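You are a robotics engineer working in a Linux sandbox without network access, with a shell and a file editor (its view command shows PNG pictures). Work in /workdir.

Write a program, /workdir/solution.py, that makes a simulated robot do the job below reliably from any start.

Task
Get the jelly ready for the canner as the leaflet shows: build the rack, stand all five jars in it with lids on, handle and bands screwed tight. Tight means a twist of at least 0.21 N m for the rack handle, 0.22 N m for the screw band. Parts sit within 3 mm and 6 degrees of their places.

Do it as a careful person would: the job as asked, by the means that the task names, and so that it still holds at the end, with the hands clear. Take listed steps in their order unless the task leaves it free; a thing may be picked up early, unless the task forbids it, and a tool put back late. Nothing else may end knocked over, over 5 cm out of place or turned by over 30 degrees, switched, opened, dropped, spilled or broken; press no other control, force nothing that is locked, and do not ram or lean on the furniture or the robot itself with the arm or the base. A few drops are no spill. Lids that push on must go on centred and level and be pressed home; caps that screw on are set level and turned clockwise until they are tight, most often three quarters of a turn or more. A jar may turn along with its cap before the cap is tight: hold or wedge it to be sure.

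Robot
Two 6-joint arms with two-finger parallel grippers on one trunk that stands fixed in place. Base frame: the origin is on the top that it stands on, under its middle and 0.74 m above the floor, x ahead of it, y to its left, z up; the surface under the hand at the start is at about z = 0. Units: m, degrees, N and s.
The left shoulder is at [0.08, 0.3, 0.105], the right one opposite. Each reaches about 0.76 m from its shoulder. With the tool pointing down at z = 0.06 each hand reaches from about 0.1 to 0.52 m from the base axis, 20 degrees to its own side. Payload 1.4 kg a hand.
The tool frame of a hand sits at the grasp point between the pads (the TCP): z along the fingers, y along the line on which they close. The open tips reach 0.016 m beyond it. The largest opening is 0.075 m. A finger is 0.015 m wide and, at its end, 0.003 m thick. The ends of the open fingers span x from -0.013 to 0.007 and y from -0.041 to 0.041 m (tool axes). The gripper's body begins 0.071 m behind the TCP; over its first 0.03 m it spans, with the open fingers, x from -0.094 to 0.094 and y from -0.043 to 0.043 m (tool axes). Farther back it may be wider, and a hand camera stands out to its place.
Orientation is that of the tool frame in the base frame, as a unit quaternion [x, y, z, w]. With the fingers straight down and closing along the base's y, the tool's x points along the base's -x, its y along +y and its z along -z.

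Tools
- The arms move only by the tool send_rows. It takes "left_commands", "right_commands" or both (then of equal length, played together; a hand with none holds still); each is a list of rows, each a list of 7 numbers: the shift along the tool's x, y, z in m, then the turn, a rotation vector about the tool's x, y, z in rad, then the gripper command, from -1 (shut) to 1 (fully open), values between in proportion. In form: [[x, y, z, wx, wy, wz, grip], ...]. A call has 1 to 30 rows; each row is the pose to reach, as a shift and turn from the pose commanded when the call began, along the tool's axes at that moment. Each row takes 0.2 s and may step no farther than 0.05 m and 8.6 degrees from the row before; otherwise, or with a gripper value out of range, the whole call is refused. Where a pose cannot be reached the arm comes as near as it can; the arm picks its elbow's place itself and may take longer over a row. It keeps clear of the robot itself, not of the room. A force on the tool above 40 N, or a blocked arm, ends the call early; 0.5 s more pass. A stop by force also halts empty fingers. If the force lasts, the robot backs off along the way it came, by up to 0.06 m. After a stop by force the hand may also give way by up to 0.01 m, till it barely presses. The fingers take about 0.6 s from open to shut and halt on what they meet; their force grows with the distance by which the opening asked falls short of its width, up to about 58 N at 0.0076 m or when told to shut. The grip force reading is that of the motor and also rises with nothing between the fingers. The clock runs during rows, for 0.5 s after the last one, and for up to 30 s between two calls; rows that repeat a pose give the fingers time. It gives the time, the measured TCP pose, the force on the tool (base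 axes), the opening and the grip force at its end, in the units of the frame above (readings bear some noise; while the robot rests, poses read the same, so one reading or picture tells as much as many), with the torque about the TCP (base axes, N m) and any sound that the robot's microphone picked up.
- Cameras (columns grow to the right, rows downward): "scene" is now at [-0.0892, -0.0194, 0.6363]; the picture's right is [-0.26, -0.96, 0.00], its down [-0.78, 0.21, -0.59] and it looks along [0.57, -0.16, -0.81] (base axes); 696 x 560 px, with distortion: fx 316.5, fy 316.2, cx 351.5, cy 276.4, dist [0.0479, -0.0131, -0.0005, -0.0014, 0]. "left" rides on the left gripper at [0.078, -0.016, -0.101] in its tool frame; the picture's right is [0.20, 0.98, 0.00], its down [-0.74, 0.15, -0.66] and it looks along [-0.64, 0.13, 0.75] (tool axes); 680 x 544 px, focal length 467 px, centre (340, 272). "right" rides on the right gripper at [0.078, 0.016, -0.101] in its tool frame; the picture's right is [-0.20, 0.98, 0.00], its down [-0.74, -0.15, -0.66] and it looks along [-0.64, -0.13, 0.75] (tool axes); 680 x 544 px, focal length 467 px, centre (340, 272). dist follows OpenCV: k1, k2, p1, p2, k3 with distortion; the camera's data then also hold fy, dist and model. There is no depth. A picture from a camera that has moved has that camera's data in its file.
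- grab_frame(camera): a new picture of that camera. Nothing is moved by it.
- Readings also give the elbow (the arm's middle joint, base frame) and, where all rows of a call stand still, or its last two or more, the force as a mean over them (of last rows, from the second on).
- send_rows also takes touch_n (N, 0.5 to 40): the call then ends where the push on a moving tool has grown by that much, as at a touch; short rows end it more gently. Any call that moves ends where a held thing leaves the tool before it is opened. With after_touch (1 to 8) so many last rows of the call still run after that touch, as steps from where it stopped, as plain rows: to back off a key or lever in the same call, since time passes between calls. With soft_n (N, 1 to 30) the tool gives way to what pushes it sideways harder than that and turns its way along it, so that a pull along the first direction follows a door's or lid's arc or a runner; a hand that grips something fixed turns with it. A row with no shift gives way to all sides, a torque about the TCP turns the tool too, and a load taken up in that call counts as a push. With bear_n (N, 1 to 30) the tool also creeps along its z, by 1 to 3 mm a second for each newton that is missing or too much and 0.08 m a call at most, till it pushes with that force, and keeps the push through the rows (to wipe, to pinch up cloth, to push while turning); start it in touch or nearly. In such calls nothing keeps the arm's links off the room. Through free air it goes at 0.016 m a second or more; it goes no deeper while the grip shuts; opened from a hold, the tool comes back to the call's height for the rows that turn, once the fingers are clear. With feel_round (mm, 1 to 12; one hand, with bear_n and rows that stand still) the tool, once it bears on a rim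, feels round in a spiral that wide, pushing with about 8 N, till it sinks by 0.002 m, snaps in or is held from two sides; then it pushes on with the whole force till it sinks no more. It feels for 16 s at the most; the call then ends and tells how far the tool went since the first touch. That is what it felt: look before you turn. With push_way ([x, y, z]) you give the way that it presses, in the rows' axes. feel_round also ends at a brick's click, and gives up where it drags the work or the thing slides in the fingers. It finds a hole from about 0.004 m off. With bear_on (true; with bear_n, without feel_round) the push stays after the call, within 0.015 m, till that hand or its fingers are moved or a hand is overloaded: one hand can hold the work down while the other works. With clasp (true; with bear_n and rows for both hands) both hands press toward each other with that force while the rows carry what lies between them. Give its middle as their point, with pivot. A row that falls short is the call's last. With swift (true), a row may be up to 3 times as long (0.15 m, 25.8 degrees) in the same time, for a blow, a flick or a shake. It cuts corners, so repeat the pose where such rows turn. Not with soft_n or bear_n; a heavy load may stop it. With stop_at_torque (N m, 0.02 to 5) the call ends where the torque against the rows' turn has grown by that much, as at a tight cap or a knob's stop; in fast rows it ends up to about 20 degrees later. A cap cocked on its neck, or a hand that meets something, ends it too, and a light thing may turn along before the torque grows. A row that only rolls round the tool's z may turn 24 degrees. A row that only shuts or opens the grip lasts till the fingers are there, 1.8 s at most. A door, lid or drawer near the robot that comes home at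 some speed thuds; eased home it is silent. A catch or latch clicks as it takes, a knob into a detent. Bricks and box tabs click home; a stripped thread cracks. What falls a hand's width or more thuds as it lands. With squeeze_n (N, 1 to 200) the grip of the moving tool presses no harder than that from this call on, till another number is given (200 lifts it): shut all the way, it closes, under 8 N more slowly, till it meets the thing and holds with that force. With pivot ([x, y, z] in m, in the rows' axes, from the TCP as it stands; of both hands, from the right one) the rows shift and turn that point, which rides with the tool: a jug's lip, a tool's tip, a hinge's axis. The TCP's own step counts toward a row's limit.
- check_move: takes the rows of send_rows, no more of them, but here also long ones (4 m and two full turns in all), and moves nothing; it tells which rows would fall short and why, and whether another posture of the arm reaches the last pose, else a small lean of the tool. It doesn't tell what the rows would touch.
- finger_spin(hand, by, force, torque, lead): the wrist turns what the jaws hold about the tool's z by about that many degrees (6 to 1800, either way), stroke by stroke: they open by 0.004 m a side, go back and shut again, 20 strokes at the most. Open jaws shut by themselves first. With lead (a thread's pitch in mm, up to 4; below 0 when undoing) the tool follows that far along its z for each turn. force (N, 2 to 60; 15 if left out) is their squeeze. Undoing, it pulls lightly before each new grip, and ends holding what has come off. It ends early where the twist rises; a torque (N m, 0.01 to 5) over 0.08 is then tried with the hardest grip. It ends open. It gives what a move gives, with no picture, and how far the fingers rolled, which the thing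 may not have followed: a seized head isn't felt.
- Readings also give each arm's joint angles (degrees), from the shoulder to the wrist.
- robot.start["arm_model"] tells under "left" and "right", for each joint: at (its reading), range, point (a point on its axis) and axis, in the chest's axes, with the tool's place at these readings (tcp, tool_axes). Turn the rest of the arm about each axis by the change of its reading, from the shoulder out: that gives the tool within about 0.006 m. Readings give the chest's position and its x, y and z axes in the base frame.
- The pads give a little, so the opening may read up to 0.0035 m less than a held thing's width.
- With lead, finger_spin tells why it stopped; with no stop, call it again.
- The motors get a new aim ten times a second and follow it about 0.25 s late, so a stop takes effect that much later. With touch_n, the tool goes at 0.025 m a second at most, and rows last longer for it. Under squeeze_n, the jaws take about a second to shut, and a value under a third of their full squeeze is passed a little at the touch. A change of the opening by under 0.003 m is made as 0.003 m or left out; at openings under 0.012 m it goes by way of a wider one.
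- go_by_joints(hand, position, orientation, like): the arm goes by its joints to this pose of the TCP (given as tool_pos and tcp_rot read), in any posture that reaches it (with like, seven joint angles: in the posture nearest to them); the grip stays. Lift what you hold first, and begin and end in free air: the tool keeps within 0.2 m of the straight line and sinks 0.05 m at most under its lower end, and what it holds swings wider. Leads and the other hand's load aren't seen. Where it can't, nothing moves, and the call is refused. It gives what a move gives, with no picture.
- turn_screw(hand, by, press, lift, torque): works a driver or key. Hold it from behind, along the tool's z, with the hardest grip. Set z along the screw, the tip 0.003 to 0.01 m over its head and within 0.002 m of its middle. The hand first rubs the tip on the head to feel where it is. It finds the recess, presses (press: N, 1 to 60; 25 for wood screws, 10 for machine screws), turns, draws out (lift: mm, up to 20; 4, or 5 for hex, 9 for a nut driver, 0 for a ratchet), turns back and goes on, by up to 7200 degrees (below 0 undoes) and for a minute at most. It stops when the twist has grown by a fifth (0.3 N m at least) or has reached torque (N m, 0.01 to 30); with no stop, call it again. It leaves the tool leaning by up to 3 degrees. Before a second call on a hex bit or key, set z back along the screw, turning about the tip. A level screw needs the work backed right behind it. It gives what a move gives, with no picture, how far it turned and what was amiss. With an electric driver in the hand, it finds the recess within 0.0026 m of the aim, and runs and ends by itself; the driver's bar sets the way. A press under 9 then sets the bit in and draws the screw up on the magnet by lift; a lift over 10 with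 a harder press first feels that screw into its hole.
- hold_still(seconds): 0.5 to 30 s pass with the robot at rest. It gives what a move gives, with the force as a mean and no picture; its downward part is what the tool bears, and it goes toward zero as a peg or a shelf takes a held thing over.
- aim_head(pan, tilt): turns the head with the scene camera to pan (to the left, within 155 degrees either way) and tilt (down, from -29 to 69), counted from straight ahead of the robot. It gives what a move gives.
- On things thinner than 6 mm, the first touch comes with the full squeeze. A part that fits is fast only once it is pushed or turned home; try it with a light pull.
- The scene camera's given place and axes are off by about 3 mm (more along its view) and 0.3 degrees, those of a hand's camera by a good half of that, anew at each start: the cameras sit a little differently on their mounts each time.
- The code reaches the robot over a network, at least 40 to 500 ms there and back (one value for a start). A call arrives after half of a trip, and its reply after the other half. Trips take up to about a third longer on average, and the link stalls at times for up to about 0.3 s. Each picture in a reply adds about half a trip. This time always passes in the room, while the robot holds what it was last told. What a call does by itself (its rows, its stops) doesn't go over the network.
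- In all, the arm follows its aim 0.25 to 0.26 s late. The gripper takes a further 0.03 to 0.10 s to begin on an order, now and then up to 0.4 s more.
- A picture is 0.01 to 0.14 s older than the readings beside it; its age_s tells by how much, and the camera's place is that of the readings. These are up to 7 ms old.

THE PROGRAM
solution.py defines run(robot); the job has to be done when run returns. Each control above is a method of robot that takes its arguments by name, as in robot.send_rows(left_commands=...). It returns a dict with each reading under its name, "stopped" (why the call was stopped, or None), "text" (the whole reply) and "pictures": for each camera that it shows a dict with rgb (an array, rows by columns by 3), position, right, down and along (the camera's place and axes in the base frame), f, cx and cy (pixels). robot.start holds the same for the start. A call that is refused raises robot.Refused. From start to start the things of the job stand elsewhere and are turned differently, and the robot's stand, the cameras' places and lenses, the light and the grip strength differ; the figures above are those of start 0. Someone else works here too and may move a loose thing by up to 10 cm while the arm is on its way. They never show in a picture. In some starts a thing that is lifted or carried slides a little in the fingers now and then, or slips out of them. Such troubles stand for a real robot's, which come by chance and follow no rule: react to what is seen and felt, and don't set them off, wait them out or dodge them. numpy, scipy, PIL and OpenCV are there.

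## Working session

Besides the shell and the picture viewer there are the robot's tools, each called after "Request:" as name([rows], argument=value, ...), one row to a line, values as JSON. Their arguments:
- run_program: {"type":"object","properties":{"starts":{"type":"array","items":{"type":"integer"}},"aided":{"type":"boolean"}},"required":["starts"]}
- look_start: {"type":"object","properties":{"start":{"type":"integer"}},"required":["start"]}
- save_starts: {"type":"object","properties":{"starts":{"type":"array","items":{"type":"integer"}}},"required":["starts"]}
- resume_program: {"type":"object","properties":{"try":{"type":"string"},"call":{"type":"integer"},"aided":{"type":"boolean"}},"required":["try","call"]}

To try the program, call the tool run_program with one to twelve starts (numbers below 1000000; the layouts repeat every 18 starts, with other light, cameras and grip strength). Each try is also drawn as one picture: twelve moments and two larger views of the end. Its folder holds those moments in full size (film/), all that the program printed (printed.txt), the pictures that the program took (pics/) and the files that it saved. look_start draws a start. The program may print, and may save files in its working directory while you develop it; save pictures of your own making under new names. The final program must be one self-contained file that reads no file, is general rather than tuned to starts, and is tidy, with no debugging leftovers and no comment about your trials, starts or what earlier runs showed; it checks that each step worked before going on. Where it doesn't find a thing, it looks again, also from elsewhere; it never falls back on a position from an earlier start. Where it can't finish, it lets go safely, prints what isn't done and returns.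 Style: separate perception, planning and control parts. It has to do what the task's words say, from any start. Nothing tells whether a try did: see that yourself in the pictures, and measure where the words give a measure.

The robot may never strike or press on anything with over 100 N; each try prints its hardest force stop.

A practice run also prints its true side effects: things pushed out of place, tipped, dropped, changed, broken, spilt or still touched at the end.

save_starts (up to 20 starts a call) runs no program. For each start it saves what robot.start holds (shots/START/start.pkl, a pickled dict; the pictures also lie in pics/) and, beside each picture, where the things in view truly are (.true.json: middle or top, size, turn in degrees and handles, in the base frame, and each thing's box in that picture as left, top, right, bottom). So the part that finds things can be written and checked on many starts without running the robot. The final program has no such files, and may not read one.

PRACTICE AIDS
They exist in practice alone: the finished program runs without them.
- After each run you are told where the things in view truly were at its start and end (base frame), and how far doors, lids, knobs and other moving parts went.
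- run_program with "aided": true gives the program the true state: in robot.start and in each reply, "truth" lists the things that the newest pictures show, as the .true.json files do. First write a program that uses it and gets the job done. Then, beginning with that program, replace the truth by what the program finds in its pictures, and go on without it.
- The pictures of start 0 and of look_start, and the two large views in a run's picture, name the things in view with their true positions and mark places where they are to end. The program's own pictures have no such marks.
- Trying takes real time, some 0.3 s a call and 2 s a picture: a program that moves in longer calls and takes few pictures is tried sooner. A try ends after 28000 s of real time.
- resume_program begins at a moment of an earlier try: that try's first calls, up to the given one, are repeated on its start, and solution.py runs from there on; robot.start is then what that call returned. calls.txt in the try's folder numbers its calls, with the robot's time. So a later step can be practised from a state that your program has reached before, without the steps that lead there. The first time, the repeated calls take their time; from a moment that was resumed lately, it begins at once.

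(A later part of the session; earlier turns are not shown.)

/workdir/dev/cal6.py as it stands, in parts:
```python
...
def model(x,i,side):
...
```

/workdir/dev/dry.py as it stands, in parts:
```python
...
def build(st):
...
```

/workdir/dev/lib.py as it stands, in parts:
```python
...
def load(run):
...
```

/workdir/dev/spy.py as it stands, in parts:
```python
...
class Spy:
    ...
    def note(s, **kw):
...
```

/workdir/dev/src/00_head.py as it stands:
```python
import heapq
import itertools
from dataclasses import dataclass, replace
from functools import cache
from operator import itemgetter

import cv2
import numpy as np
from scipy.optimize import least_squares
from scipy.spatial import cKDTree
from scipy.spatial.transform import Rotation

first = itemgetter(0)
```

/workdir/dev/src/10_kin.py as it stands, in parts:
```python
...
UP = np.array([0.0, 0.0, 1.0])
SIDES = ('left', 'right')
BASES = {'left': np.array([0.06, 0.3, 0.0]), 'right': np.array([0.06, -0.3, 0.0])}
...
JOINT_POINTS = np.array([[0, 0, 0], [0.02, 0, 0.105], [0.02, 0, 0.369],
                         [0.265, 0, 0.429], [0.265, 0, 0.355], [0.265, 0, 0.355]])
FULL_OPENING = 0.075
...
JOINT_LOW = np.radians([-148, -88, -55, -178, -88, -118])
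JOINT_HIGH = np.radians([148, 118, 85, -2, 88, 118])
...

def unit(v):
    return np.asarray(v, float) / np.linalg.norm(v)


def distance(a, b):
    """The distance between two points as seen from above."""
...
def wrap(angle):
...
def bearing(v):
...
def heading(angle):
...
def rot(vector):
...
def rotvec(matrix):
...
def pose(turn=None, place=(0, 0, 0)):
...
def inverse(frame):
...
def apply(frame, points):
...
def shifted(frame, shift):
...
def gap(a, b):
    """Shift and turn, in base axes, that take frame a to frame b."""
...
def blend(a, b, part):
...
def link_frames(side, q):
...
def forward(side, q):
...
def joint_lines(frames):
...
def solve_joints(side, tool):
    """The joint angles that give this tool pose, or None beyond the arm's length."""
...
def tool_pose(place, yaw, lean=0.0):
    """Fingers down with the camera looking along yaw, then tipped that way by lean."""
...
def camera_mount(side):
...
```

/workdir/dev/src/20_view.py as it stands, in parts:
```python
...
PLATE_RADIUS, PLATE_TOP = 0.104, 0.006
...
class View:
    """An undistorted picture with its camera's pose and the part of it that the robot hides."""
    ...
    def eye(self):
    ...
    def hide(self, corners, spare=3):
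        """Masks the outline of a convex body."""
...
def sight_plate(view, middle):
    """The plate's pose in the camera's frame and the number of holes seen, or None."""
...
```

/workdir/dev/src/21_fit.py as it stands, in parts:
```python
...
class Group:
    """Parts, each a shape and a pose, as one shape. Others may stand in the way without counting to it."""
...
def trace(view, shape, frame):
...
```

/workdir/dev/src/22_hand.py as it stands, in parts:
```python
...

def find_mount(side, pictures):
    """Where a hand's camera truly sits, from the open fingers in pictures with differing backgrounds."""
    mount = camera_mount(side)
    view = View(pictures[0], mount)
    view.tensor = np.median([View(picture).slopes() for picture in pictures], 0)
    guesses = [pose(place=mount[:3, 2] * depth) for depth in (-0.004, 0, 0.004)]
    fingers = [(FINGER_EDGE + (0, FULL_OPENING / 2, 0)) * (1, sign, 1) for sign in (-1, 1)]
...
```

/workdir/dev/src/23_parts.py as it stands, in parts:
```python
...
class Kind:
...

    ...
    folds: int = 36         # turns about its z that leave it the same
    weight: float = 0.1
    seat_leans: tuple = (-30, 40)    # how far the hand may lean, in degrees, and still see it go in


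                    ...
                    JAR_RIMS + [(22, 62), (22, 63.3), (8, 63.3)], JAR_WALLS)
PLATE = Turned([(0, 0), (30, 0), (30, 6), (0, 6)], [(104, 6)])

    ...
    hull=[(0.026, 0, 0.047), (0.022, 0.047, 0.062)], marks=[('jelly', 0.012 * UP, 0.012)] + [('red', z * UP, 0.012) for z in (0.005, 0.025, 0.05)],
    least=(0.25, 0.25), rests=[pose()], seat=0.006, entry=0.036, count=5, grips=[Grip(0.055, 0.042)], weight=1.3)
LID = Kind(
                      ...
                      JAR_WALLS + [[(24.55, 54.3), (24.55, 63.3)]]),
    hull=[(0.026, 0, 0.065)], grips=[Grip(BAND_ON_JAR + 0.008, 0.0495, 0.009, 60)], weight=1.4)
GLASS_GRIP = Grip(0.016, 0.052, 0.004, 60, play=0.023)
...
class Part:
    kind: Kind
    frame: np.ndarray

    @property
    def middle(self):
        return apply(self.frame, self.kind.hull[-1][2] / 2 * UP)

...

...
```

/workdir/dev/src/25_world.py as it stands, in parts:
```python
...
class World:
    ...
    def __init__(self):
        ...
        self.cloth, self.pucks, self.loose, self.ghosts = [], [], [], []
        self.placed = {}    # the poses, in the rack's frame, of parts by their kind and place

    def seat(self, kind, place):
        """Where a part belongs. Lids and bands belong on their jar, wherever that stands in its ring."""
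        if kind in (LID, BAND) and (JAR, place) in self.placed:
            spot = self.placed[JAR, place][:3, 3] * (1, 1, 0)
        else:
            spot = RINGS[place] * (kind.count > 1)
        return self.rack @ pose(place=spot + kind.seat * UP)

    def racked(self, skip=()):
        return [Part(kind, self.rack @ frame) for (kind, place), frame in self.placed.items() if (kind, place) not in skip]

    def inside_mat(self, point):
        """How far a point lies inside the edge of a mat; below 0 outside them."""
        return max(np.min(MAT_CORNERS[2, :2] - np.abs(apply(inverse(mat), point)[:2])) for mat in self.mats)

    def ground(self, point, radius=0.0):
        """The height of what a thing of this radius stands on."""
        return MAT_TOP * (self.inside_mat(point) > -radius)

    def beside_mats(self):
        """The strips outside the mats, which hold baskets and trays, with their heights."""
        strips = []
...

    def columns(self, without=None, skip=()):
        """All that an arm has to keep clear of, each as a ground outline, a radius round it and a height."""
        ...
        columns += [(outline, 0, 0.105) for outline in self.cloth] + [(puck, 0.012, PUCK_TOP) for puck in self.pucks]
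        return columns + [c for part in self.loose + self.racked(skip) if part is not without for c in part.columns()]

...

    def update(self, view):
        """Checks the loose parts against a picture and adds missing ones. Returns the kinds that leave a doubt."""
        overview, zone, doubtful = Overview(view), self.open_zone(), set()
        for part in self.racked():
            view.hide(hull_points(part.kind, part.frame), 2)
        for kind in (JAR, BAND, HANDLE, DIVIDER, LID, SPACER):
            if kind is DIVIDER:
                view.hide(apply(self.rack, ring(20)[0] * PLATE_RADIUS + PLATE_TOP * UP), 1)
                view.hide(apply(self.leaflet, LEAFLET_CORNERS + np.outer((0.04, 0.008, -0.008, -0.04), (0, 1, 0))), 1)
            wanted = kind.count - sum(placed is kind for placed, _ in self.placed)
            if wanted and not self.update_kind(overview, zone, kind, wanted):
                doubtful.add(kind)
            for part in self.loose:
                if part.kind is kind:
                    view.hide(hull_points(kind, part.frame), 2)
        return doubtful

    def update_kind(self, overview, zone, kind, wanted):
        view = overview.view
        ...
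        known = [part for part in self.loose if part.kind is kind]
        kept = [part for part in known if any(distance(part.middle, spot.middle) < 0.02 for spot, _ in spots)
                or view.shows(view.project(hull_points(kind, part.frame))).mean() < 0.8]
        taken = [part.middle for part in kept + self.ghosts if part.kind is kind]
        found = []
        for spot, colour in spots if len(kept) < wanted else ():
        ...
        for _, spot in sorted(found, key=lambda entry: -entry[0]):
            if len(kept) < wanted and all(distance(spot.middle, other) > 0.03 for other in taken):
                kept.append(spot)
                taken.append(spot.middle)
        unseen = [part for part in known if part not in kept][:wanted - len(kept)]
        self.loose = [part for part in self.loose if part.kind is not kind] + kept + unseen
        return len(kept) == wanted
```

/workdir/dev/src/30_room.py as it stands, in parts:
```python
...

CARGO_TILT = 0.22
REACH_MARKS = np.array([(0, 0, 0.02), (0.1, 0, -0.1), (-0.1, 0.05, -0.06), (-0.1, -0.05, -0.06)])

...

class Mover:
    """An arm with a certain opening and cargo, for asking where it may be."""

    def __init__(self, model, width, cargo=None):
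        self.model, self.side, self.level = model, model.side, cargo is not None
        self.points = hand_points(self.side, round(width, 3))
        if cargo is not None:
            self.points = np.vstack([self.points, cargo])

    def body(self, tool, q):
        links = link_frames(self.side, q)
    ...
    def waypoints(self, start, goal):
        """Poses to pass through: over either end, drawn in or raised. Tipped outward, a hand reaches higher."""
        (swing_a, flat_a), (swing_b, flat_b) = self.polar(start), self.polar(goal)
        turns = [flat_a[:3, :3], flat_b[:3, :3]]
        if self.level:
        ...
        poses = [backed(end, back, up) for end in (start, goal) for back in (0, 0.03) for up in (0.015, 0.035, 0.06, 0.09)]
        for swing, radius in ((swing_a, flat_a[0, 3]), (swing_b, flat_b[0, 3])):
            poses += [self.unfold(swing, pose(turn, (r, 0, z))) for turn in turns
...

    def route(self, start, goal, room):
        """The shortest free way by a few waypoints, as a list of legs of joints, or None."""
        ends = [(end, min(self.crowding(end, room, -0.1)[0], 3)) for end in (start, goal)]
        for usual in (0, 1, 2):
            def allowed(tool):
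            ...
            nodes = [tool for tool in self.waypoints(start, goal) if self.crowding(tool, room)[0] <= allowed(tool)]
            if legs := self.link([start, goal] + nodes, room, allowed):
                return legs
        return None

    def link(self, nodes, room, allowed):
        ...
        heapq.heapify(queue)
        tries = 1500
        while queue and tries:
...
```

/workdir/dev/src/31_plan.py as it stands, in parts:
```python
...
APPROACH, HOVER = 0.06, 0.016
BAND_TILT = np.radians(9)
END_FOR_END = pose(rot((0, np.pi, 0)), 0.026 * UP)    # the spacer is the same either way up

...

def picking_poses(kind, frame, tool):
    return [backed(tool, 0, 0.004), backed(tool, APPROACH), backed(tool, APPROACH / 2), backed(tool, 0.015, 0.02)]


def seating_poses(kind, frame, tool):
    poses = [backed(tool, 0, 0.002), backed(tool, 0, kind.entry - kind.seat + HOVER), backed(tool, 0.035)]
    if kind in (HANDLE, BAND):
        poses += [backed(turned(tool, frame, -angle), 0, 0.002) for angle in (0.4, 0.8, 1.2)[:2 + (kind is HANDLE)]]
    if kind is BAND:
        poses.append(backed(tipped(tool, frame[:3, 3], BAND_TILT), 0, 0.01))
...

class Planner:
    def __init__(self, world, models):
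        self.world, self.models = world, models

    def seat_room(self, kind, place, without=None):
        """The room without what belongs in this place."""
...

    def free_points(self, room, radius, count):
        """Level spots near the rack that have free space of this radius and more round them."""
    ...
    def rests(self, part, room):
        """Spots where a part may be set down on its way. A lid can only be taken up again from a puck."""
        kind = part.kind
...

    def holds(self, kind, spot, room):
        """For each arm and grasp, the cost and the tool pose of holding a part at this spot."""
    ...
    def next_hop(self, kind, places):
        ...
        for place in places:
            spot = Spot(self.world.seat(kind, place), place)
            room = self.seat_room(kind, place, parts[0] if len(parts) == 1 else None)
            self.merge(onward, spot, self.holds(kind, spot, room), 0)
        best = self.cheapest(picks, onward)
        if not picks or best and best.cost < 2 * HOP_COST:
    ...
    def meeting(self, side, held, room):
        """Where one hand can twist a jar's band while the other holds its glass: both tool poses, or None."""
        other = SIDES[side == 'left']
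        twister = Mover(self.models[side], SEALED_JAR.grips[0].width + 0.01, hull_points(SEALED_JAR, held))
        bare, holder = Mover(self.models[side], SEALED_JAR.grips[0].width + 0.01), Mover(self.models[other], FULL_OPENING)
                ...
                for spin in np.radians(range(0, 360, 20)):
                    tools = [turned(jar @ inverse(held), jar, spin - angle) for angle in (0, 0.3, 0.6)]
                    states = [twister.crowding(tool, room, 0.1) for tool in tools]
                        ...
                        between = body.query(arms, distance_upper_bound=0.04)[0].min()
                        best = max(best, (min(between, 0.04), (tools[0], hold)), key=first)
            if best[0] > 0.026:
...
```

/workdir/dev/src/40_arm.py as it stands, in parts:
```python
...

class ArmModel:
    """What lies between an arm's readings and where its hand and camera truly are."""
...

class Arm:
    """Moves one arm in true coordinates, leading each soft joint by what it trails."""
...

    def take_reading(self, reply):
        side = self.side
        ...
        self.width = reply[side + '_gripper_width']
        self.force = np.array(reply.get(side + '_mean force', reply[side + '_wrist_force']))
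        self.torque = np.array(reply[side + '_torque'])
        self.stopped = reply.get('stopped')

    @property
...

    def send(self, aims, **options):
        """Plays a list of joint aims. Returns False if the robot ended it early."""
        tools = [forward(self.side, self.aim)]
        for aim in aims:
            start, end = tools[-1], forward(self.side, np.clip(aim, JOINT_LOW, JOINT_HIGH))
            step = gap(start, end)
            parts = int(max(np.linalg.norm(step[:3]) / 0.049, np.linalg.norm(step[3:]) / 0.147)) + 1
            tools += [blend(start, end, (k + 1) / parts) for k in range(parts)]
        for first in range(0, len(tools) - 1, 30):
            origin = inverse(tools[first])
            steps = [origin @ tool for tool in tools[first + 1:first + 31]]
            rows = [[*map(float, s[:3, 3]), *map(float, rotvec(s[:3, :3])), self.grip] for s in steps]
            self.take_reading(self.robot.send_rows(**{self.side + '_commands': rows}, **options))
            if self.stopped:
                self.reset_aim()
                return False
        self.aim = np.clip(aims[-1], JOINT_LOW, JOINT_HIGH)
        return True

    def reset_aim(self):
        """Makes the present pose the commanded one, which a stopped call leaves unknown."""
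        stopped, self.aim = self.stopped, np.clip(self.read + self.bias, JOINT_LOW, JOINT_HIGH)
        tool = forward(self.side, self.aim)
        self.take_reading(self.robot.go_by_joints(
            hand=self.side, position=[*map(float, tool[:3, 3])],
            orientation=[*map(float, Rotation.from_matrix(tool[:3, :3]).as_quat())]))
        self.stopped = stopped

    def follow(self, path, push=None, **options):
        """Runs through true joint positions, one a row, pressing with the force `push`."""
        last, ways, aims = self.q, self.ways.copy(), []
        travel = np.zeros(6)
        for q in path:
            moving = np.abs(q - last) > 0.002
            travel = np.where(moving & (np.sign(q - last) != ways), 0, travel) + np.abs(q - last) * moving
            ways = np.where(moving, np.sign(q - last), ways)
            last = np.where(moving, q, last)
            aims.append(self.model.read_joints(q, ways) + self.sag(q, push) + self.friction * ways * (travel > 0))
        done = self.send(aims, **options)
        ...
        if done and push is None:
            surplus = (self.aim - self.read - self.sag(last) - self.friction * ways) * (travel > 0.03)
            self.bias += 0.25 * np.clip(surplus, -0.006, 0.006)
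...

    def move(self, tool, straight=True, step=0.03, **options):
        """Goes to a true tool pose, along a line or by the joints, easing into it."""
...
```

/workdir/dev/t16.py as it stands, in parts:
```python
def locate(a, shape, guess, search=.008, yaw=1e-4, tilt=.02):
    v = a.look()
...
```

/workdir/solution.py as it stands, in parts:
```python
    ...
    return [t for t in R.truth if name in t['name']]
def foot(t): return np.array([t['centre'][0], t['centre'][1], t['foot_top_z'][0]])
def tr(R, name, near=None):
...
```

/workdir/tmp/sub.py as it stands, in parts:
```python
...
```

```bash
cd /workdir; python3 - <<'E'
exec(open('/workdir/tmp/sub.py').read())
between('30_room.py','        for swing, radius in ((swing_a','    def route(','''        for swing, flat in ((swing_a, flat_a), (swing_b, flat_b)):
            poses += [self.unfold(swing, pose(turn, (r, 0, z))) for turn in turns
                      for r in (flat[0, 3], flat[0, 3] - 0.05, 0.2, 0.3) for z in (0.08, 0.11, 0.14, 0.17, 0.21)]
            poses += [self.unfold(swing + aside, pose(rot((0, -tilt, 0)) @ flat[:3, :3], flat[:3, 3] + (out, 0, up)))
                      for aside in (-0.35, -0.15, 0, 0.15, 0.35) for tilt in (0, CARGO_TILT) for out in (0, 0.025)
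                      for up in (0.012, 0.045)]
        return poses

''')
sub('30_room.py','''            if legs := self.link([start, goal] + nodes, room, allowed):
                return legs
''','''            if legs := self.link([goal, start] + nodes, room, allowed):
                return [leg[::-1] for leg in legs[::-1]]
            if legs := self.link([start, goal] + nodes, room, allowed):
                return legs
''')
sub('30_room.py','tries = 1500','tries = 900')
sub('30_room.py','over either end, drawn in or raised.','near either end, aside, drawn in or raised.')
E
python3 tmp/h5.py | cut -c1-30,120-; sed -n 1,200p dev/t9_.py | head -80; grep -l onto_stud dev/t*_.py
```

```text
0_band_carry.pkl right [0.146   0.  11.] 0 0 3 1.1
10_band_carry.pkl right [ 0.22-9.   0. -62.] 0 0 3 3.6
10_jar_carry.pkl right [ 0.16 4.   0.  66.] 0 0 3 1.3
11_jar_carry.pkl right [ 0.1457.   0. -14.] 0 0 3 0.8
12_band_carry.pkl right [ 0.09   3.  16.] 0 0 None 5.8
13_jar_carry.pkl right [ 0.1755.   0.  41.] 0 0 4 1.5
14_jar_carry.pkl right [ 0.19 8.   0.  60.] 0 0 4 2.5
15_band_carry.pkl right [ 0.15   5.  31.] 0 0 3 0.7
15_lid_carry.pkl left [0.318 0 1.   6.] 0 1 2 0.7
17_jar_carry.pkl right [ 0.19 5.   0. -21.] 0 0 3 0.3
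2_jar_carry.pkl right [ 0.175 .   0.  46.] 0 0 3 0.5
4_jar_carry.pkl right [ 0.13  .   0.  41.] 0 0 4 1.9
def run(robot):
    R, arms, kw = begin(robot); a = arms['right']; rng = np.random.default_rng(0)
    try:
        raise_arms(arms)
        for mode in ('wrist', 'wrist2', 'j14', 'dither'):
            res = []
            for trial in range(6):
                T = tool_pose((.3 + rng.normal() * .03, -.2 + rng.normal() * .03, .09), .4 + rng.normal() * .5, rng.random() * .5); a.move(shifted(T, .025 * UP)); a.move(T, step=.01)
                row = [gap(T, a.tool)[:3] * 1e3]; js = [0, 3] if mode == 'j14' else [3, 4]
                lead = np.zeros(6); lead[js] = a.friction[js] * .8; off = np.zeros(3)
                centre = a.read + a.bias
                for it in range(4):
                    miss = -gap(T, a.tool)[:3]
                    if mode == 'dither':
                        if it: off += .4 * miss
                        settle(a, shifted(T, off))
                    else:
                        dq = np.linalg.solve(jacobian('right', a.q)[:2][:, js], miss[:2])
                        if it == 0: end = centre + lead
                        end[js] += dq * (1 if it == 0 else .8); back = end.copy(); back[js] -= np.radians(2.2)
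                        a.send([back, back, (back + end) / 2, end] if mode != 'wrist2' else [back, back, back + (end - back) * .4, back + (end - back) * .7, back + (end - back) * .9, end])
                    row.append(gap(T, a.tool)[:3] * 1e3)
                res.append(row)
            res = np.array(res); print(mode, 'z rms', np.sqrt((res[..., 2] ** 2).mean(0))); print(np.linalg.norm(res[..., :2], axis=2).T)
        swing(a, 0)
    finally:
        R.save()
dev/t2_.py
dev/t3_.py
```

```bash
cd /workdir; python3 - <<'E'
exec(open('/workdir/tmp/sub.py').read())
# ---- room: cargo as a part in tool axes, jittered waypoints
between('30_room.py','class Mover:','    def body(','''class Mover:
    """An arm with a certain opening and cargo (a part in tool axes), for asking where it may be."""

    def __init__(self, model, width, cargo=None):
        self.model, self.side, self.cargo = model, model.side, cargo
        self.points = hand_points(self.side, round(width, 3))
        if cargo:
            self.points = np.vstack([self.points, hull_points(cargo.kind, cargo.frame)])

''')
between('30_room.py','        turns = [flat_a','    def route(','''        turns, most = [flat_a[:3, :3], flat_b[:3, :3]], self.cargo.kind.tilt if self.cargo else 0.4
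        if self.cargo:
            turns += [rot((0, 0, np.pi / 2 - bearing(turn[:, 1]))) @ turn for turn in turns]
            turns += [rot((0, -most, 0)) @ turn for turn in turns[:3]]
        else:
            turns += [tool_pose(0, 0, lean)[:3, :3] for lean in (0.1, 0.5)]
        poses = []
        for swing, flat in ((swing_a, flat_a), (swing_b, flat_b)):
            poses += [self.unfold(swing, pose(turn, (r, 0, z))) for turn in turns
                      for r in (flat[0, 3], flat[0, 3] - 0.05, 0.2, 0.3) for z in (0.08, 0.11, 0.14, 0.17, 0.21)]
            poses += [self.unfold(swing + aside, pose(rot((0, -tilt, 0)) @ flat[:3, :3], flat[:3, 3] + (out, 0, up)))
                      for aside in (-0.35, -0.15, 0, 0.15, 0.35) for tilt in (0, most) for out in (0, 0.025)
                      for up in (0.015, 0.05)]
        return ([backed(end, back, up) for end in (start, goal) for back in (0, 0.03) for up in (0.015, 0.035, 0.06, 0.09)]
                + [shifted(tool, CHANCE.uniform(-0.01, 0.01, 3)) for tool in poses])

''')
sub('30_room.py','CARGO_TILT = 0.22\n','CHANCE = np.random.default_rng(0)\n')
sub('30_room.py','for usual in (0, 1, 2):','for usual in (0, 1, 2, 2):')
sub('23_parts.py','''    weight: float = 0.1
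''','''    weight: float = 0.1
    tilt: float = 0.45      # how far it may be tipped on its way
''')
sub('23_parts.py','grips=[Grip(0.055, 0.042)], weight=1.3)','grips=[Grip(0.055, 0.042)], weight=1.3, tilt=0.2)')
sub('23_parts.py','0.009, 60)], weight=1.4)','0.009, 60)], weight=1.4, tilt=0.45)')
sub('31_plan.py','hull_points(SEALED_JAR, held))','Part(SEALED_JAR, held))')
sub('31_plan.py','''def picking_poses(kind, frame, tool):
    return [backed(tool, 0, 0.004), backed(tool, APPROACH), backed(tool, APPROACH / 2), backed(tool, 0.015, 0.02)]
''','''def lifted(frame, tool):
    """The tool's pose after it has lifted a part from where it stood or lay."""
    return backed(tool, 0, 0.025) if abs(frame[2, 2]) > 0.7 else backed(tool, 0.02, 0.012)


def picking_poses(kind, frame, tool):
    return [backed(tool, 0, 0.004), backed(tool, APPROACH), backed(tool, APPROACH / 2), lifted(frame, tool)]
''')
sub('31_plan.py','''class Planner:
    def __init__(self, world, models):
        self.world, self.models = world, models
''','''def parked(side):
    """A pose in which an arm hides nothing of the work from the head."""
    return forward(side, np.radians([112 * np.sign(BASES[side][1]), 10, -15, -15, 0, 0]))


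def lookouts(side):
    """Poses from which a hand's camera sees the table, first of all what the arm's base hides from the head."""
    outward = np.sign(BASES[side][1])
    for radius, height, lean in ((0.15, 0.15, -0.12), (0.34, 0.2, 0.35)):
        for swing in np.radians([60, 5, -50]) * outward:
            yield tool_pose(BASES[side] + radius * heading(swing) + height * UP, swing, lean)


def plate_lookouts(model, middle):
    """Unlike postures in which a hand's camera sees the plate."""
    toward, far = bearing(middle - BASES[model.side]), distance(middle, BASES[model.side])
    for turn, back, height, lean in ((0, 0.14, 0.17, 10), (-55, 0.08, 0.16, 12), (-30, 0.04, 0.15, 25), (0, 0.18, 0.21, 25),
                                     (30, 0.04, 0.15, 25), (55, 0.08, 0.16, 12), (0, 0.08, 0.14, 5)):
        yaw = toward + np.radians(turn) * min(1, 0.3 / far) ** 1.5
        tools = (pose(rot(np.radians(lean + 40 * more) * heading(toward - np.pi / 2)) @ tool_pose(0, yaw)[:3, :3],
                      middle - (back + more) * heading(yaw) + height * UP) for more in np.arange(0, 0.3, 0.01))
        yield from itertools.islice((tool for tool in tools if model.joints(tool, 0.05) is not None), 1)


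class Planner:
    def __init__(self, world, models):
        self.world, self.models = world, models
''')
sub('31_plan.py','''    def holds(self, kind, spot, room):''','''    def nearest_rest(self, side, cargo, grip):
        """The best spot for setting down what a hand holds, or None."""
        room = Room(self.world.columns())
        options = [(stance(self.models[side], cargo.kind, grip, spot, inverse(cargo.frame), room)[0] + spot.cost, spot)
                   for spot in self.rests(cargo, room)]
        return min((option for option in options if option[0] < np.inf), key=first, default=(0, None))[1]

    def holds(self, kind, spot, room):''')
sub('31_plan.py','''        """Where one hand can twist a jar's band while the other holds its glass: both tool poses, or None."""''','''        """Where one hand can twist a jar's band while the other holds its glass.

        Returns the first one's pose and the other's in the jar's frame, or None."""''')
sub('31_plan.py','(tools[0], hold))','(tools[0], inverse(jar) @ hold))')
sub('31_plan.py','for angle in (0, 0.3, 0.6)]','for angle in (0, TWIST / 2, TWIST)]')
sub('31_plan.py','BAND_TILT = np.radians(9)\n','BAND_TILT, TWIST = np.radians([9, 33])\n')
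# ---- world
sub('25_world.py','''        self.placed = {}    # the poses, in the rack's frame, of parts by their kind and place
''','''        self.placed = {}    # the poses, in the rack's frame, of parts by their kind and place
        self.tight = set()
''')
between('25_world.py','    def seat(','    def racked(','''    def seat(self, kind, place):
        """Where a part belongs, in the rack's frame. Lids and bands belong on their jar, wherever that stands."""
        if kind in (LID, BAND):
            spot = self.placed[JAR, place][:3, 3]
        else:
            spot = apply(self.placed[DIVIDER, 0], RINGS[place]) if kind.count > 1 else np.zeros(3)
        return pose(place=spot * (1, 1, 0) + kind.seat * UP)

    def open_places(self, kind):
        """The places that lack a part of this kind and are ready for it."""
        below = KINDS[KINDS.index(kind) - 1]
        ready = {SPACER: [0], JAR: range(5) if (HANDLE, 0) in self.tight else []}.get(
            kind, [place for placed, place in self.placed if placed is below])
        return [place for place in ready if (kind, place) not in self.placed]

    def lose(self, part):
        """Notes that a part is not where it seemed to be."""
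        self.loose.remove(part)
        self.ghosts.append(part)

''')
sub('25_world.py','''        taken = [part.middle for part in kept + self.ghosts if part.kind is kind]
''','''        spots = [(spot, colour) for spot, colour in spots
                 if all(distance(spot.middle, ghost.middle) > 0.015 for ghost in self.ghosts if ghost.kind is kind)]
''')
sub('25_world.py','''all(distance(spot.middle, other) > 0.03 for other in taken):
                kept.append(spot)
                taken.append(spot.middle)
''','''all(distance(spot.middle, other.middle) > 0.03 for other in kept):
                kept.append(spot)
''')
sub('31_plan.py','spot = Spot(self.world.seat(kind, place), place)','spot = Spot(self.world.rack @ self.world.seat(kind, place), place)')
E
cat > dev/src/26_close.py <<'E'
# ---------------------------------------------------------------------------
# Perception: close looks with a hand's camera
# ---------------------------------------------------------------------------

GOOD_FIT = 0.35
RACK_ON_PLATE = pose(rot(UP * 0.1 * np.pi), -PLATE_TOP * UP)    # the leaflet has a ring between two spokes of holes
STANDING = np.array([0.003, 0.003, 0.002, 0.012, 0.012, 0.02])


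def levelled(frame, height=None):
    """The frame stood upright, at its own height or the one given."""
    up = frame[:3, 2] * np.sign(frame[2, 2])
    place = frame[:3, 3] if height is None else frame[:3, 3] * (1, 1, 0) + height * UP
    return pose(rot(np.cross(up, UP)) @ frame[:3, :3], place)


def hide_nearer(view, parts, point):
    for part in parts:
        if part.kind is not DIVIDER and distance(part.middle, view.eye) < distance(point, view.eye) - 0.02:
            for radius, low, high in part.kind.hull:
                view.hide(apply(part.frame, tube_points(low * UP, high * UP, radius, 0.004)))


def resting_poses(world, part):
    """How a part that stands about there may rest: level, or aslant over a mat's edge."""
    radius, point = part.kind.hull[0][0], part.frame[:3, 3]
    if not part.upright or part.kind not in (JAR, BAND) or abs(world.inside_mat(point)) > radius + 0.012:
        return [part.frame]
    inward = unit([world.inside_mat(point + 0.001 * axis) - world.inside_mat(point) for axis in np.eye(3)])
    return [part.frame] + [pose(rot(slope * np.cross(inward, UP))) @ levelled(shifted(part.frame, -point), 0)
                           + pose(np.zeros((3, 3)), point * (1, 1, 0) + height * UP) - pose(np.zeros((3, 3)))
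                           for slope, height in ((0, 0), (0, MAT_TOP), (0.17, 0.004), (0.28, 0.0065))]


def locate(view, world, part, search):
    """The pose of a part that lies within `search` of where it is thought to, or None."""
    hide_nearer(view, [other for other in world.loose + world.racked() if other is not part], part.middle)
    frame, fit = fit_outline(view, part.kind.shape, resting_poses(world, part),
                             (search / 2, search / 2, 0.003, 0.04, 0.04, 0.15), search)
    note('locate', part.kind.name, fit=fit, at=frame, moved=gap(part.frame, frame), truth=(part.kind, frame))  #dev
    if fit < GOOD_FIT:
        return None
    return levelled(frame) if abs(frame[2, 2]) > 0.998 else frame


def locate_in_hand(view, tool, cargo, grip):
    """The cargo's pose in tool axes, or None. Between flat pads it can slide and swivel."""
    pads = apply(cargo.frame, grip.height * UP)
    for angles, search, enough in (((0, -0.08, 0.08), 0.005, 0.6), ((-0.18, 0.18, -0.3, 0.3, 0), 0.012, GOOD_FIT)):
        guesses = [tool @ pose(rot((0, angle, 0)), pads) @ shifted(cargo.frame, -pads) for angle in angles]
        frame, fit = fit_outline(view, cargo.kind.shape, guesses, (0.6 * search, 0.001, 0.6 * search, 0.03, 0.08, 0.03),
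                                 search, tool[:3, :3])
        note('in hand', cargo.kind.name, fit=fit, moved=gap(cargo.frame, inverse(tool) @ frame))  #dev
        if fit > enough * (0.6 if cargo.kind is DIVIDER else 1):
            return inverse(tool) @ frame
    return None


def locate_rack(view, world, skip=()):
    """The rack's pose by the holes in its plate, else by the outlines of its parts, or None."""
    if sighting := sight_plate(view, world.rack[:3, 3]):
        seen = view.frame @ sighting[0] @ RACK_ON_PLATE
        fifths = np.round(bearing((inverse(seen) @ world.rack)[:3, 0]) / (0.4 * np.pi))
        note('plate', n=sighting[1], moved=gap(world.rack, seen @ pose(rot(UP * 0.4 * np.pi * fifths))))  #dev
        return seen @ pose(rot(UP * 0.4 * np.pi * fifths))
    parts = [(part.kind.shape, inverse(world.rack) @ part.frame) for part in world.racked(skip)]
    frame, fit = fit_outline(view, Group([(PLATE, pose())] + parts), [world.rack], STANDING, 0.008)
    note('rack', fit=fit, moved=gap(world.rack, frame))  #dev
    return frame if fit > 0.7 * GOOD_FIT else None


def locate_racked(view, world, shape, frame, skip):
    """The pose of something that stands in the rack about there, or None."""
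    hide_nearer(view, world.racked(skip), frame[:3, 3])
    found, fit = fit_outline(view, shape, [frame], STANDING, 0.007)
    note('racked', fit=fit, moved=gap(frame, found))  #dev
    return found if fit > GOOD_FIT else None


E
python3 - <<'E'
exec(open('/workdir/tmp/sub.py').read())
between('26_close.py','    return [part.frame] + [pose(rot(slope','def locate(','''    turn = levelled(part.frame)[:3, :3]
    return [part.frame] + [pose(rot(slope * np.cross(inward, UP)) @ turn, point * (1, 1, 0) + height * UP)
                           for slope, height in ((0, 0), (0, MAT_TOP), (0.17, 0.004), (0.28, 0.0065))]


''')
# ---- arm
between('40_arm.py','class Arm:','    def take_reading','''class Setback(Exception):
    """A step has not gone as planned."""


class Link:
    """The line to the robot. It passes each reply on to both arms."""

    def __init__(self, robot):
        self.robot, self.arms = robot, []

    def call(self, name, **arguments):
        """Uses one of the robot's controls. Returns why that ended early, if it did."""
        try:
            reply = getattr(self.robot, name)(**arguments)
        except self.robot.Refused as refusal:
            raise Setback(f'refused: {refusal}') from refusal
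        for arm in self.arms:
            arm.take_reading(reply)
        return reply.get('stopped')

    def picture(self, camera):
        return self.robot.grab_frame(camera=camera)['pictures'][camera]


class Arm:
    """Moves one arm in true coordinates, leading each soft joint by what it trails."""

    def __init__(self, link, side):
        self.link, self.side = link, side
        self.model = ArmModel(side, camera_mount(side))
        self.opening, self.load = FULL_OPENING, 0.0
        self.ways, self.bias, self.friction = np.zeros(6), np.zeros(6), FRICTION.copy()
        self.take_reading(link.robot.start)
        self.aim = self.read.copy()
        link.arms.append(self)

''')
sub('40_arm.py',"        self.force = np.array(reply.get(side + '_mean force', reply[side + '_wrist_force']))\n","        self.force = np.array(reply[side + '_wrist_force'])\n")
sub('40_arm.py',"        self.stopped = reply.get('stopped')\n","")
between('40_arm.py','    def send(','    def follow(','''    def send(self, aims, **options):
        """Plays a list of joint aims. Returns False if a torque that it was to stop at ended it."""
        tools, grip = [forward(self.side, self.aim)], float(np.clip(2 * self.opening / FULL_OPENING - 1, -1, 1))
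        for aim in aims:
            start, end = tools[-1], forward(self.side, np.clip(aim, JOINT_LOW, JOINT_HIGH))
            step = gap(start, end)
            parts = int(max(np.linalg.norm(step[:3]) / 0.049, np.linalg.norm(step[3:]) / 0.147)) + 1
            tools += [blend(start, end, (k + 1) / parts) for k in range(parts)]
        for k in range(0, len(tools) - 1, 30):
            steps = [inverse(tools[k]) @ tool for tool in tools[k + 1:k + 31]]
            rows = [[*step[:3, 3].tolist(), *rotvec(step[:3, :3]).tolist(), grip] for step in steps]
            if stopped := self.link.call('send_rows', **{self.side + '_commands': rows}, **options):
                note('stopped', stopped, force=self.force, torque=self.torque)  #dev
                self.reset_aim()
                if 'stop_at_torque' in options and 'torque' in stopped:
                    return False
                raise Setback(f'the {self.side} arm was stopped: {stopped}')
        self.aim = np.clip(aims[-1], JOINT_LOW, JOINT_HIGH)
        return True

    def reset_aim(self):
        """Makes the present pose the commanded one, which a stopped call leaves unknown."""
        self.aim = np.clip(self.read + self.bias, JOINT_LOW, JOINT_HIGH)
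        tool = forward(self.side, self.aim)
        self.link.call('go_by_joints', hand=self.side, position=tool[:3, 3].tolist(),
                       orientation=Rotation.from_matrix(tool[:3, :3]).as_quat().tolist())

''')
between('40_arm.py','    def move(',None,'''    def trace(self, tools, **options):
        """Runs through true tool poses, one a row."""
        path = [self.model.joints(tool, -0.03) for tool in tools]
        if any(q is None for q in path):
            raise Setback(f"a pose is out of the {self.side} arm's reach")
        return self.follow(path, **options)

    def move(self, tool, step=0.02, **options):
        """Goes straight to a true tool pose, easing into it."""
        start = self.tool
        way = gap(start, tool)
        rows = max(np.linalg.norm(way[:3]) / step, np.linalg.norm(way[3:]) / 0.14)
        return self.trace([blend(start, tool, part) for part in eased(rows)], **options)

    def drive(self, path, rows):
        """Runs along a path of joint positions in about so many rows, easing into its end."""
        parts = np.linspace(0, 1, len(path))
        self.follow(np.array([np.interp(eased(rows), parts, joint) for joint in np.transpose(path)]).T)

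    def turn(self, frame, angle, start=None, **options):
        """Turns the tool about the axis of a frame, from where it is or from the pose given."""
        start = self.tool if start is None else start
        angles = np.linspace(0, angle, int(abs(angle) / 0.13) + 2)[1:]
        return self.trace([turned(start, frame, part) for part in angles], **options)

    def press(self, force):
        """Presses down with this force where it is; with none, it takes the strain off what it touches."""
        self.follow([self.q] * 2, push=-force * UP)

    def open(self, width):
        self.opening = width
        self.send([self.aim])

    def shut(self, squeeze):
        self.opening = 0.0
        self.send([self.aim], squeeze_n=squeeze)

    def landing(self, q, point, height):
        """These joints with the shoulder alone turned till a point of the tool is at that height."""
        q = q.copy()
        for _ in range(3):
            at = apply(forward(self.side, q), point)
            q[1] += (at[2] - height) / max(((at - BASES[self.side]) @ heading(q[0]) - JOINT_POINTS[1, 0]), 0.05)
        return q

    def trim(self, point, goal):
        """Makes small moves of the wrist till the shoulder alone would lower a point of the tool onto the goal.

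        Friction lets a joint stop anywhere near its aim, but always in the same place when it comes from one side."""
        lead = np.zeros(6)
        for attempt in range(9):
            q = self.landing(self.q, point, goal[2])
            landed, tolerance = apply(forward(self.side, q), point), 0.0003 * (1 + attempt / 6)
            miss = (goal - landed)[:2]
            if np.linalg.norm(miss) < tolerance:
                break
            axes, points = joint_lines(link_frames(self.side, q))
            levers = np.cross(axes, landed - points)[:, :2]
            for joints in ([5], [3, 5], [4, 5], [3, 4]):
                change = np.linalg.lstsq(levers[joints].T, miss, rcond=None)[0]
                if np.linalg.norm(levers[joints].T @ change - miss) < 0.7 * tolerance and np.abs(change).max() < 0.035:
                    break
            wanted, end = self.read[joints] + change, self.read + self.sag(self.q)
            end[joints] += change + 0.8 * self.friction[joints] + lead[joints]
            back = end.copy()
            back[joints] -= np.radians(2.2)
            self.send([back, back, (back + end) / 2, end])
            self.ways[joints] = 1
            lead[joints] += (wanted - self.read[joints]) / (attempt + 1.5)
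        note('trim', n=attempt, miss=miss * 1e3)  #dev

    def descend(self, point, start, end):
        """Lowers a point of the tool by the shoulder alone, from `start` on in small steps, till it is held up.

        Returns the height that it has got to."""
        rest, q, lags = self.read + self.sag(self.q), self.q, []
        for height in np.arange(start, end - 1e-4, -0.0015):
            aim = rest + self.landing(q, point, height) - q + self.friction * (0, 1, 0, 0, 0, 0)
            self.send([self.aim + (aim - self.aim) * part for part in ((1,) if lags else (0.3, 0.6, 0.8, 0.93, 1))])
            self.ways[1] = 1
            lags.append(apply(self.tool, point)[2] - height)
            if lags[-1] - lags[0] > 0.0028:
                break
        note('descend', lags=np.array(lags) * 1e3)  #dev
        return apply(self.tool, point)[2]

    def look(self):
        view = View(self.link.picture(self.side), self.tool @ self.model.mount)
        hide_hand(view, self.tool, self.width)
        return view


''')
sub('40_arm.py','''class ArmModel:''','''def eased(rows):
    """Shares of a way, one for each row, that slow down toward its end."""
    return np.sin(np.linspace(0, 0.45 * np.pi, int(1.4 * rows) + 3)[1:]) / np.sin(0.45 * np.pi)


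class ArmModel:''')
sub('40_arm.py','travel = np.zeros(6)','moved = np.zeros(6)')
sub('40_arm.py','travel = np.where(moving & (np.sign(q - last) != ways), 0, travel)','moved = np.where(moving & (np.sign(q - last) != ways), 0, moved)')
sub('40_arm.py','(travel > 0))','(moved > 0))'); sub('40_arm.py','(travel > 0.03)','(moved > 0.03)')
sub('40_arm.py','def trace(self','def pass_through(self'); sub('40_arm.py','self.trace(','self.pass_through(',0)
E
grep -h -o "'stopped': '[^']*'" -r runs/*/calls.txt | sort | uniq -c | head; python3 - <<'E'
import pickle,glob,collections
c=collections.Counter()
for f in glob.glob('/workdir/runs/*/log.pkl'):
    try:
        for e in pickle.load(open(f,'rb')):
            if e.get('stopped'): c[e['stopped']]+=1
    except Exception as x: pass
print(c)
E
```

```text
Counter({'stopped in row 5 (right hand): the arm was blocked (hand on something outside); the commanded pose is now the measured one': 3, 'stopped in row 6 (right hand): the arm was blocked (hand on something outside); the commanded pose is now the measured one': 3, 'stopped in row 8 (right hand): the torque grew by the amount asked; the commanded pose is now the measured one': 1, 'stopped in row 3 (right hand): the force on the tool passed its limit at 43 N (the readings are from after the stop); the commanded pose is now the measured one': 1, 'stopped in row 4 (right hand): the held thing left the tool; the commanded pose is now the measured one': 1})
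```

```bash
cd /workdir; cat > dev/src/41_hand.py <<'E'
# ---------------------------------------------------------------------------
# Control: what a hand can do with a part
# ---------------------------------------------------------------------------

TURNING_PLAY, TURNING_PUSH, HARDEST_GRIP = 0.01, 10, 60
HANDLE_TWIST, BAND_TWIST = 0.33, 0.35    # N m, well over what counts as tight

# A band goes on near side first: its tilt, and its shift away from the camera and up, from over the lid.
BAND_WAY = ((BAND_TILT, -0.0025, 0.008), (BAND_TILT, -0.0025, 0.0008), (BAND_TILT, 0.0025, 0.0005),
            (0, 0.002, -0.003), (0, 0, -0.007))


class Hand(Arm):
    def __init__(self, link, side, world):
        super().__init__(link, side)
        self.world = world
        self.cargo, self.grip = None, None    # the part that it holds, in tool axes, and how

    @property
    def foot(self):
        return self.cargo.frame[:3, 3]

    @property
    def mover(self):
        return Mover(self.model, self.grip.width if self.cargo else self.opening, self.cargo)

    def holds(self, grip):
        return abs(self.width + 0.001 - grip.width) < 0.0035

    def go(self, tool, room=None):
        """Goes to a pose by a free route."""
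        legs = self.mover.route(self.tool, tool, room or Room(self.world.columns()))
        if legs is None:
            raise Setback(f'the {self.side} arm finds no free way')
        note('go', legs=[len(leg) for leg in legs], to=tool)  #dev
        for leg in legs:
            self.drive(leg, len(leg) / 3)

    def park(self):
        if travel(self.tool, parked(self.side)) > 0.08:
            self.go(parked(self.side))

    def retreat(self, far=0.035):
        """Draws the fingers back along their length, as far as the arm can."""
        for tool in (backed(self.tool, far * share) for share in (1, 0.7, 0.4)):
            if self.model.joints(tool, 0) is not None:
                return self.move(tool)

    def close_on(self, part, grip, tool, squeeze):
        """Goes the last of the way and grips. Returns the part's pose in tool axes."""
        for _ in range(2):
            self.move(tool, 0.01)
            if np.linalg.norm(gap(self.tool, tool)[:3]) < 0.002:
                break
        held = inverse(self.tool) @ part.frame
        note('at', miss=gap(tool, self.tool))  #dev
        self.shut(squeeze)
        note('shut', width=self.width * 1e3)  #dev
        if not self.holds(grip):
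            raise Setback(f'the fingers missed the {part.kind.name}')
        return shifted(held, -apply(held, grip.height * UP) * (0, 1, 0))

    def take(self, part, grip, tool, backs=(APPROACH, APPROACH / 2)):
        """Comes up to a part, looking at it from these distances, and grips it."""
        self.opening = grip.opening
        self.go(backed(tool, backs[0]))
        for count in range(5):
            before, seen = part.frame, locate(self.look(), self.world, part, 0.008 if count else 0.02)
            if seen is None:
                self.world.lose(part)
                raise Setback(f'the {part.kind.name} is not where it was')
            part.frame, part.sure, tool = seen, True, seen @ inverse(before) @ tool
            if count >= len(backs) - 1 and distance(*(apply(f, grip.height * UP) for f in (before, seen))) < 0.004:
                break
            room = Room(self.world.columns(part))
            if part in self.world.loose and self.mover.crowding(backed(tool, 0, 0.004), room)[0] > 1:
                better = stance(self.model, part.kind, grip, Spot(seen), inverse(seen) @ tool, room)[1]
                tool = tool if better is None else better
            self.go(backed(tool, backs[min(count + 1, len(backs) - 1)]))
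        self.cargo, self.grip = Part(part.kind, self.close_on(part, grip, tool, grip.squeeze)), grip
        self.load = part.kind.weight
        self.world.take(part)

    def see_cargo(self):
        """Looks how the cargo sits in the fingers. Returns the view, with the cargo masked."""
        view = self.look()
        held = locate_in_hand(view, self.tool, self.cargo, self.grip) if self.holds(self.grip) else None
        if held is None:
            raise Setback(f"the {self.cargo.kind.name} doesn't show in the fingers")
        self.cargo.frame = held
        hide_part(view, Part(self.cargo.kind, self.tool @ held))
        return view

    def over(self, frame, height):
        """The tool's pose from which the shoulder alone would lower the cargo by this height into that pose."""
        q = self.model.joints(frame @ inverse(self.cargo.frame), 0)
        if q is None:
            raise Setback(f"the place for the {self.cargo.kind.name} is out of reach")
        return forward(self.side, self.landing(q, self.foot, frame[2, 3] + height))

    def facing(self, spot, room):
        """The pose that the cargo is to take at a spot: that way round which suits the arm."""
        tool = stance(self.model, self.cargo.kind, self.grip, spot, inverse(self.cargo.frame), room)[1]
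        if tool is None:
            raise Setback(f"no room to put the {self.cargo.kind.name} down")
        return tool @ self.cargo.frame

    def let_go(self):
        self.cargo, self.load = None, 0.0
        self.press(0)
        self.open(self.grip.opening)

    def set_down(self, spot):
        """Brings the cargo to a resting spot and lowers it till it stands."""
        kind, frame = self.cargo.kind, self.facing(spot, Room(self.world.columns()))
        self.go(self.over(frame, 0.025))
        self.see_cargo()
        self.move(self.over(frame, HOVER))
        self.descend(self.foot, frame[2, 3] + 0.007, frame[2, 3] - 0.014)
        note('set down', at=self.tool @ self.cargo.frame, truth=(kind, frame))  #dev
        self.world.loose.append(Part(kind, frame, sure=True))
        self.let_go()
        self.retreat()

    def aim_at(self, place, spin):
        """Hovers with the cargo till it and its place show in line. Returns the pose in which it is to enter."""
        world, kind = self.world, self.cargo.kind
        rise, hover = pose(place=(kind.entry - kind.seat) * UP), HOVER + 0.006 * (kind is BAND)
        entry = world.rack @ world.seat(kind, place) @ rise @ spin
        for count in range(5):
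            tool = self.over(entry, hover)
            if travel(self.tool, tool) > 0.03:
                self.go(tool)
            else:
                self.move(tool)
            if (seat := locate_seat(self.see_cargo(), world, kind, place)) is None:
                hover += 0.005
                continue
            entry = levelled(seat @ rise) @ spin
            miss = gap(forward(self.side, self.landing(self.q, self.foot, entry[2, 3])) @ self.cargo.frame, entry)
            note('aim', miss=miss)  #dev
            if count > 2 or np.linalg.norm(miss[:3]) < 0.0025 and np.linalg.norm(miss[3:]) < 0.03:
                return entry
        raise Setback(f"the place for the {kind.name} doesn't show")

    def slide_in(self, entry):
        """Lowers the cargo onto the stud or into its ring. Returns whether it went all the way."""
        depth = self.cargo.kind.entry - self.cargo.kind.seat
        self.trim(self.foot, entry[:3, 3])
        if self.descend(self.foot, entry[2, 3] + 0.004, entry[2, 3] - 0.008) > entry[2, 3] - 0.004:
            return False
        self.move(shifted(entry, -depth * UP) @ inverse(self.cargo.frame), 0.006)
        self.press(3)
        note('slid', above=1e3 * (apply(self.tool, self.foot)[2] - entry[2, 3] + depth))  #dev
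        if apply(self.tool, self.foot)[2] < entry[2, 3] - depth + 0.003:
            return True
        self.move(backed(entry @ inverse(self.cargo.frame), 0, 0.005), 0.006)
        return False

    def lay_on(self, entry):
        """Lowers the lid till it lies on its jar. Returns whether it came to rest at that height."""
        self.trim(self.foot, entry[:3, 3])
        height = self.descend(self.foot, entry[2, 3] + 0.005, entry[2, 3] - 0.009)
        note('laid', above=1e3 * (height - entry[2, 3] + LID.entry - LID.seat))  #dev
        return abs(height - entry[2, 3] + LID.entry - LID.seat) < 0.0025

    def start_on(self, entry):
        """Sets the handle on the stud and gives it a first turn. Returns whether it stands on the thread."""
        self.trim(self.foot, entry[:3, 3])
        height = self.descend(self.foot, entry[2, 3] + 0.004, entry[2, 3] - 0.009)
        note('on stud', above=1e3 * (height - entry[2, 3]), truth=(HANDLE, entry))  #dev
        self.turn(entry, -FIRST_TURN, push=-5 * UP)
        self.press(1)
        rack = locate_rack(self.see_cargo(), self.world)
        foot = apply(self.tool, self.foot) - (entry[:3, 3] if rack is None else apply(rack, STUD_TOP * UP))
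        note('turned on', foot=foot * 1e3, truth=(HANDLE, entry))  #dev
        if np.hypot(*foot[:2]) < 0.0018:
            return True
        self.turn(entry, FIRST_TURN + 0.1, push=0 * UP)
        return False

    def tilt_on(self, entry):
        """Works the band over its lid. Returns whether it has sunk onto the jar's thread."""
        level = entry @ inverse(self.cargo.frame)
        away = np.cross(level[:3, 1], UP)
        keys = [shifted(tipped(level, entry[:3, 3], tilt), out * away + up * UP) for tilt, out, up in BAND_WAY]
        self.move(keys[0], 0.01)
        for start, end in zip(keys, keys[1:]):
            self.pass_through([blend(start, end, part) for part in (0.25, 0.5, 0.75, 1)])
        note('tilted on', foot=1e3 * (apply(self.tool, self.foot) - entry[:3, 3]), truth=(BAND, entry))  #dev
        return apply(self.tool, self.foot)[2] < entry[2, 3] - 0.0045

    def put_in(self, place, room):
        """Brings the cargo to its place in the rack and lets go once it sits there."""
        world, kind = self.world, self.cargo.kind
        seat = world.rack @ world.seat(kind, place)
        spin = inverse(seat) @ self.facing(Spot(seat, place), room)
        enter = {HANDLE: self.start_on, LID: self.lay_on, BAND: self.tilt_on}.get(kind, self.slide_in)
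        for _ in range(5):
            if enter(self.aim_at(place, spin)):
                world.put(kind, place)
                self.let_go()
                return self.retreat()
            self.move(forward(self.side, self.landing(self.q, self.foot, apply(self.tool, self.foot)[2] + 0.012)), 0.006)
        raise Setback(f"the {kind.name} doesn't go into its place")

    def strokes(self, part, place, tool, angle, **options):
        """Turns a part in the rack clockwise, gripping it anew for each stroke.

        Yields, with the fingers open again, each stroke's angle and whether it ran to its end."""
        grip, hold = part.kind.grips[0], inverse(part.frame) @ tool
        self.opening = grip.width + TURNING_PLAY
        self.go(backed(tool, 0.025))
        while True:
            if (seen := locate_racked(self.look(), self.world, part.kind.shape, part.frame, place)) is not None:
                part.frame = pose(part.frame[:3, :3], seen[:3, 3])
            self.close_on(part, grip, part.frame @ hold, HARDEST_GRIP)
            start = self.tool
            whole = self.turn(part.frame, -angle, push=-TURNING_PUSH * UP, **options)
            made = wrap(bearing(start[:3, 1]) - bearing(self.tool[:3, 1]) - 2) + 2
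            note('stroke', deg=np.degrees(made), z=part.frame[2, 3] * 1e3, force=self.force, torque=self.torque, truth=(part.kind, part.frame), truth2=('plate', part.frame))  #dev
            self.press(0)
            self.open(grip.width + TURNING_PLAY)
            yield made, whole
            self.turn(part.frame, made, backed(turned(part.frame @ hold, part.frame, -made), 0.008))

    def twist_about(self, frame):
        """The torque on the hand about a frame's axis."""
        return (self.torque + np.cross(self.tool[:3, 3] - frame[:3, 3], self.force)) @ frame[:3, 2]


def wring(twister, holder):
    """Turns the band of a jar that both hands hold till both feel it tight. Returns whether they did."""
    for _ in range(12):
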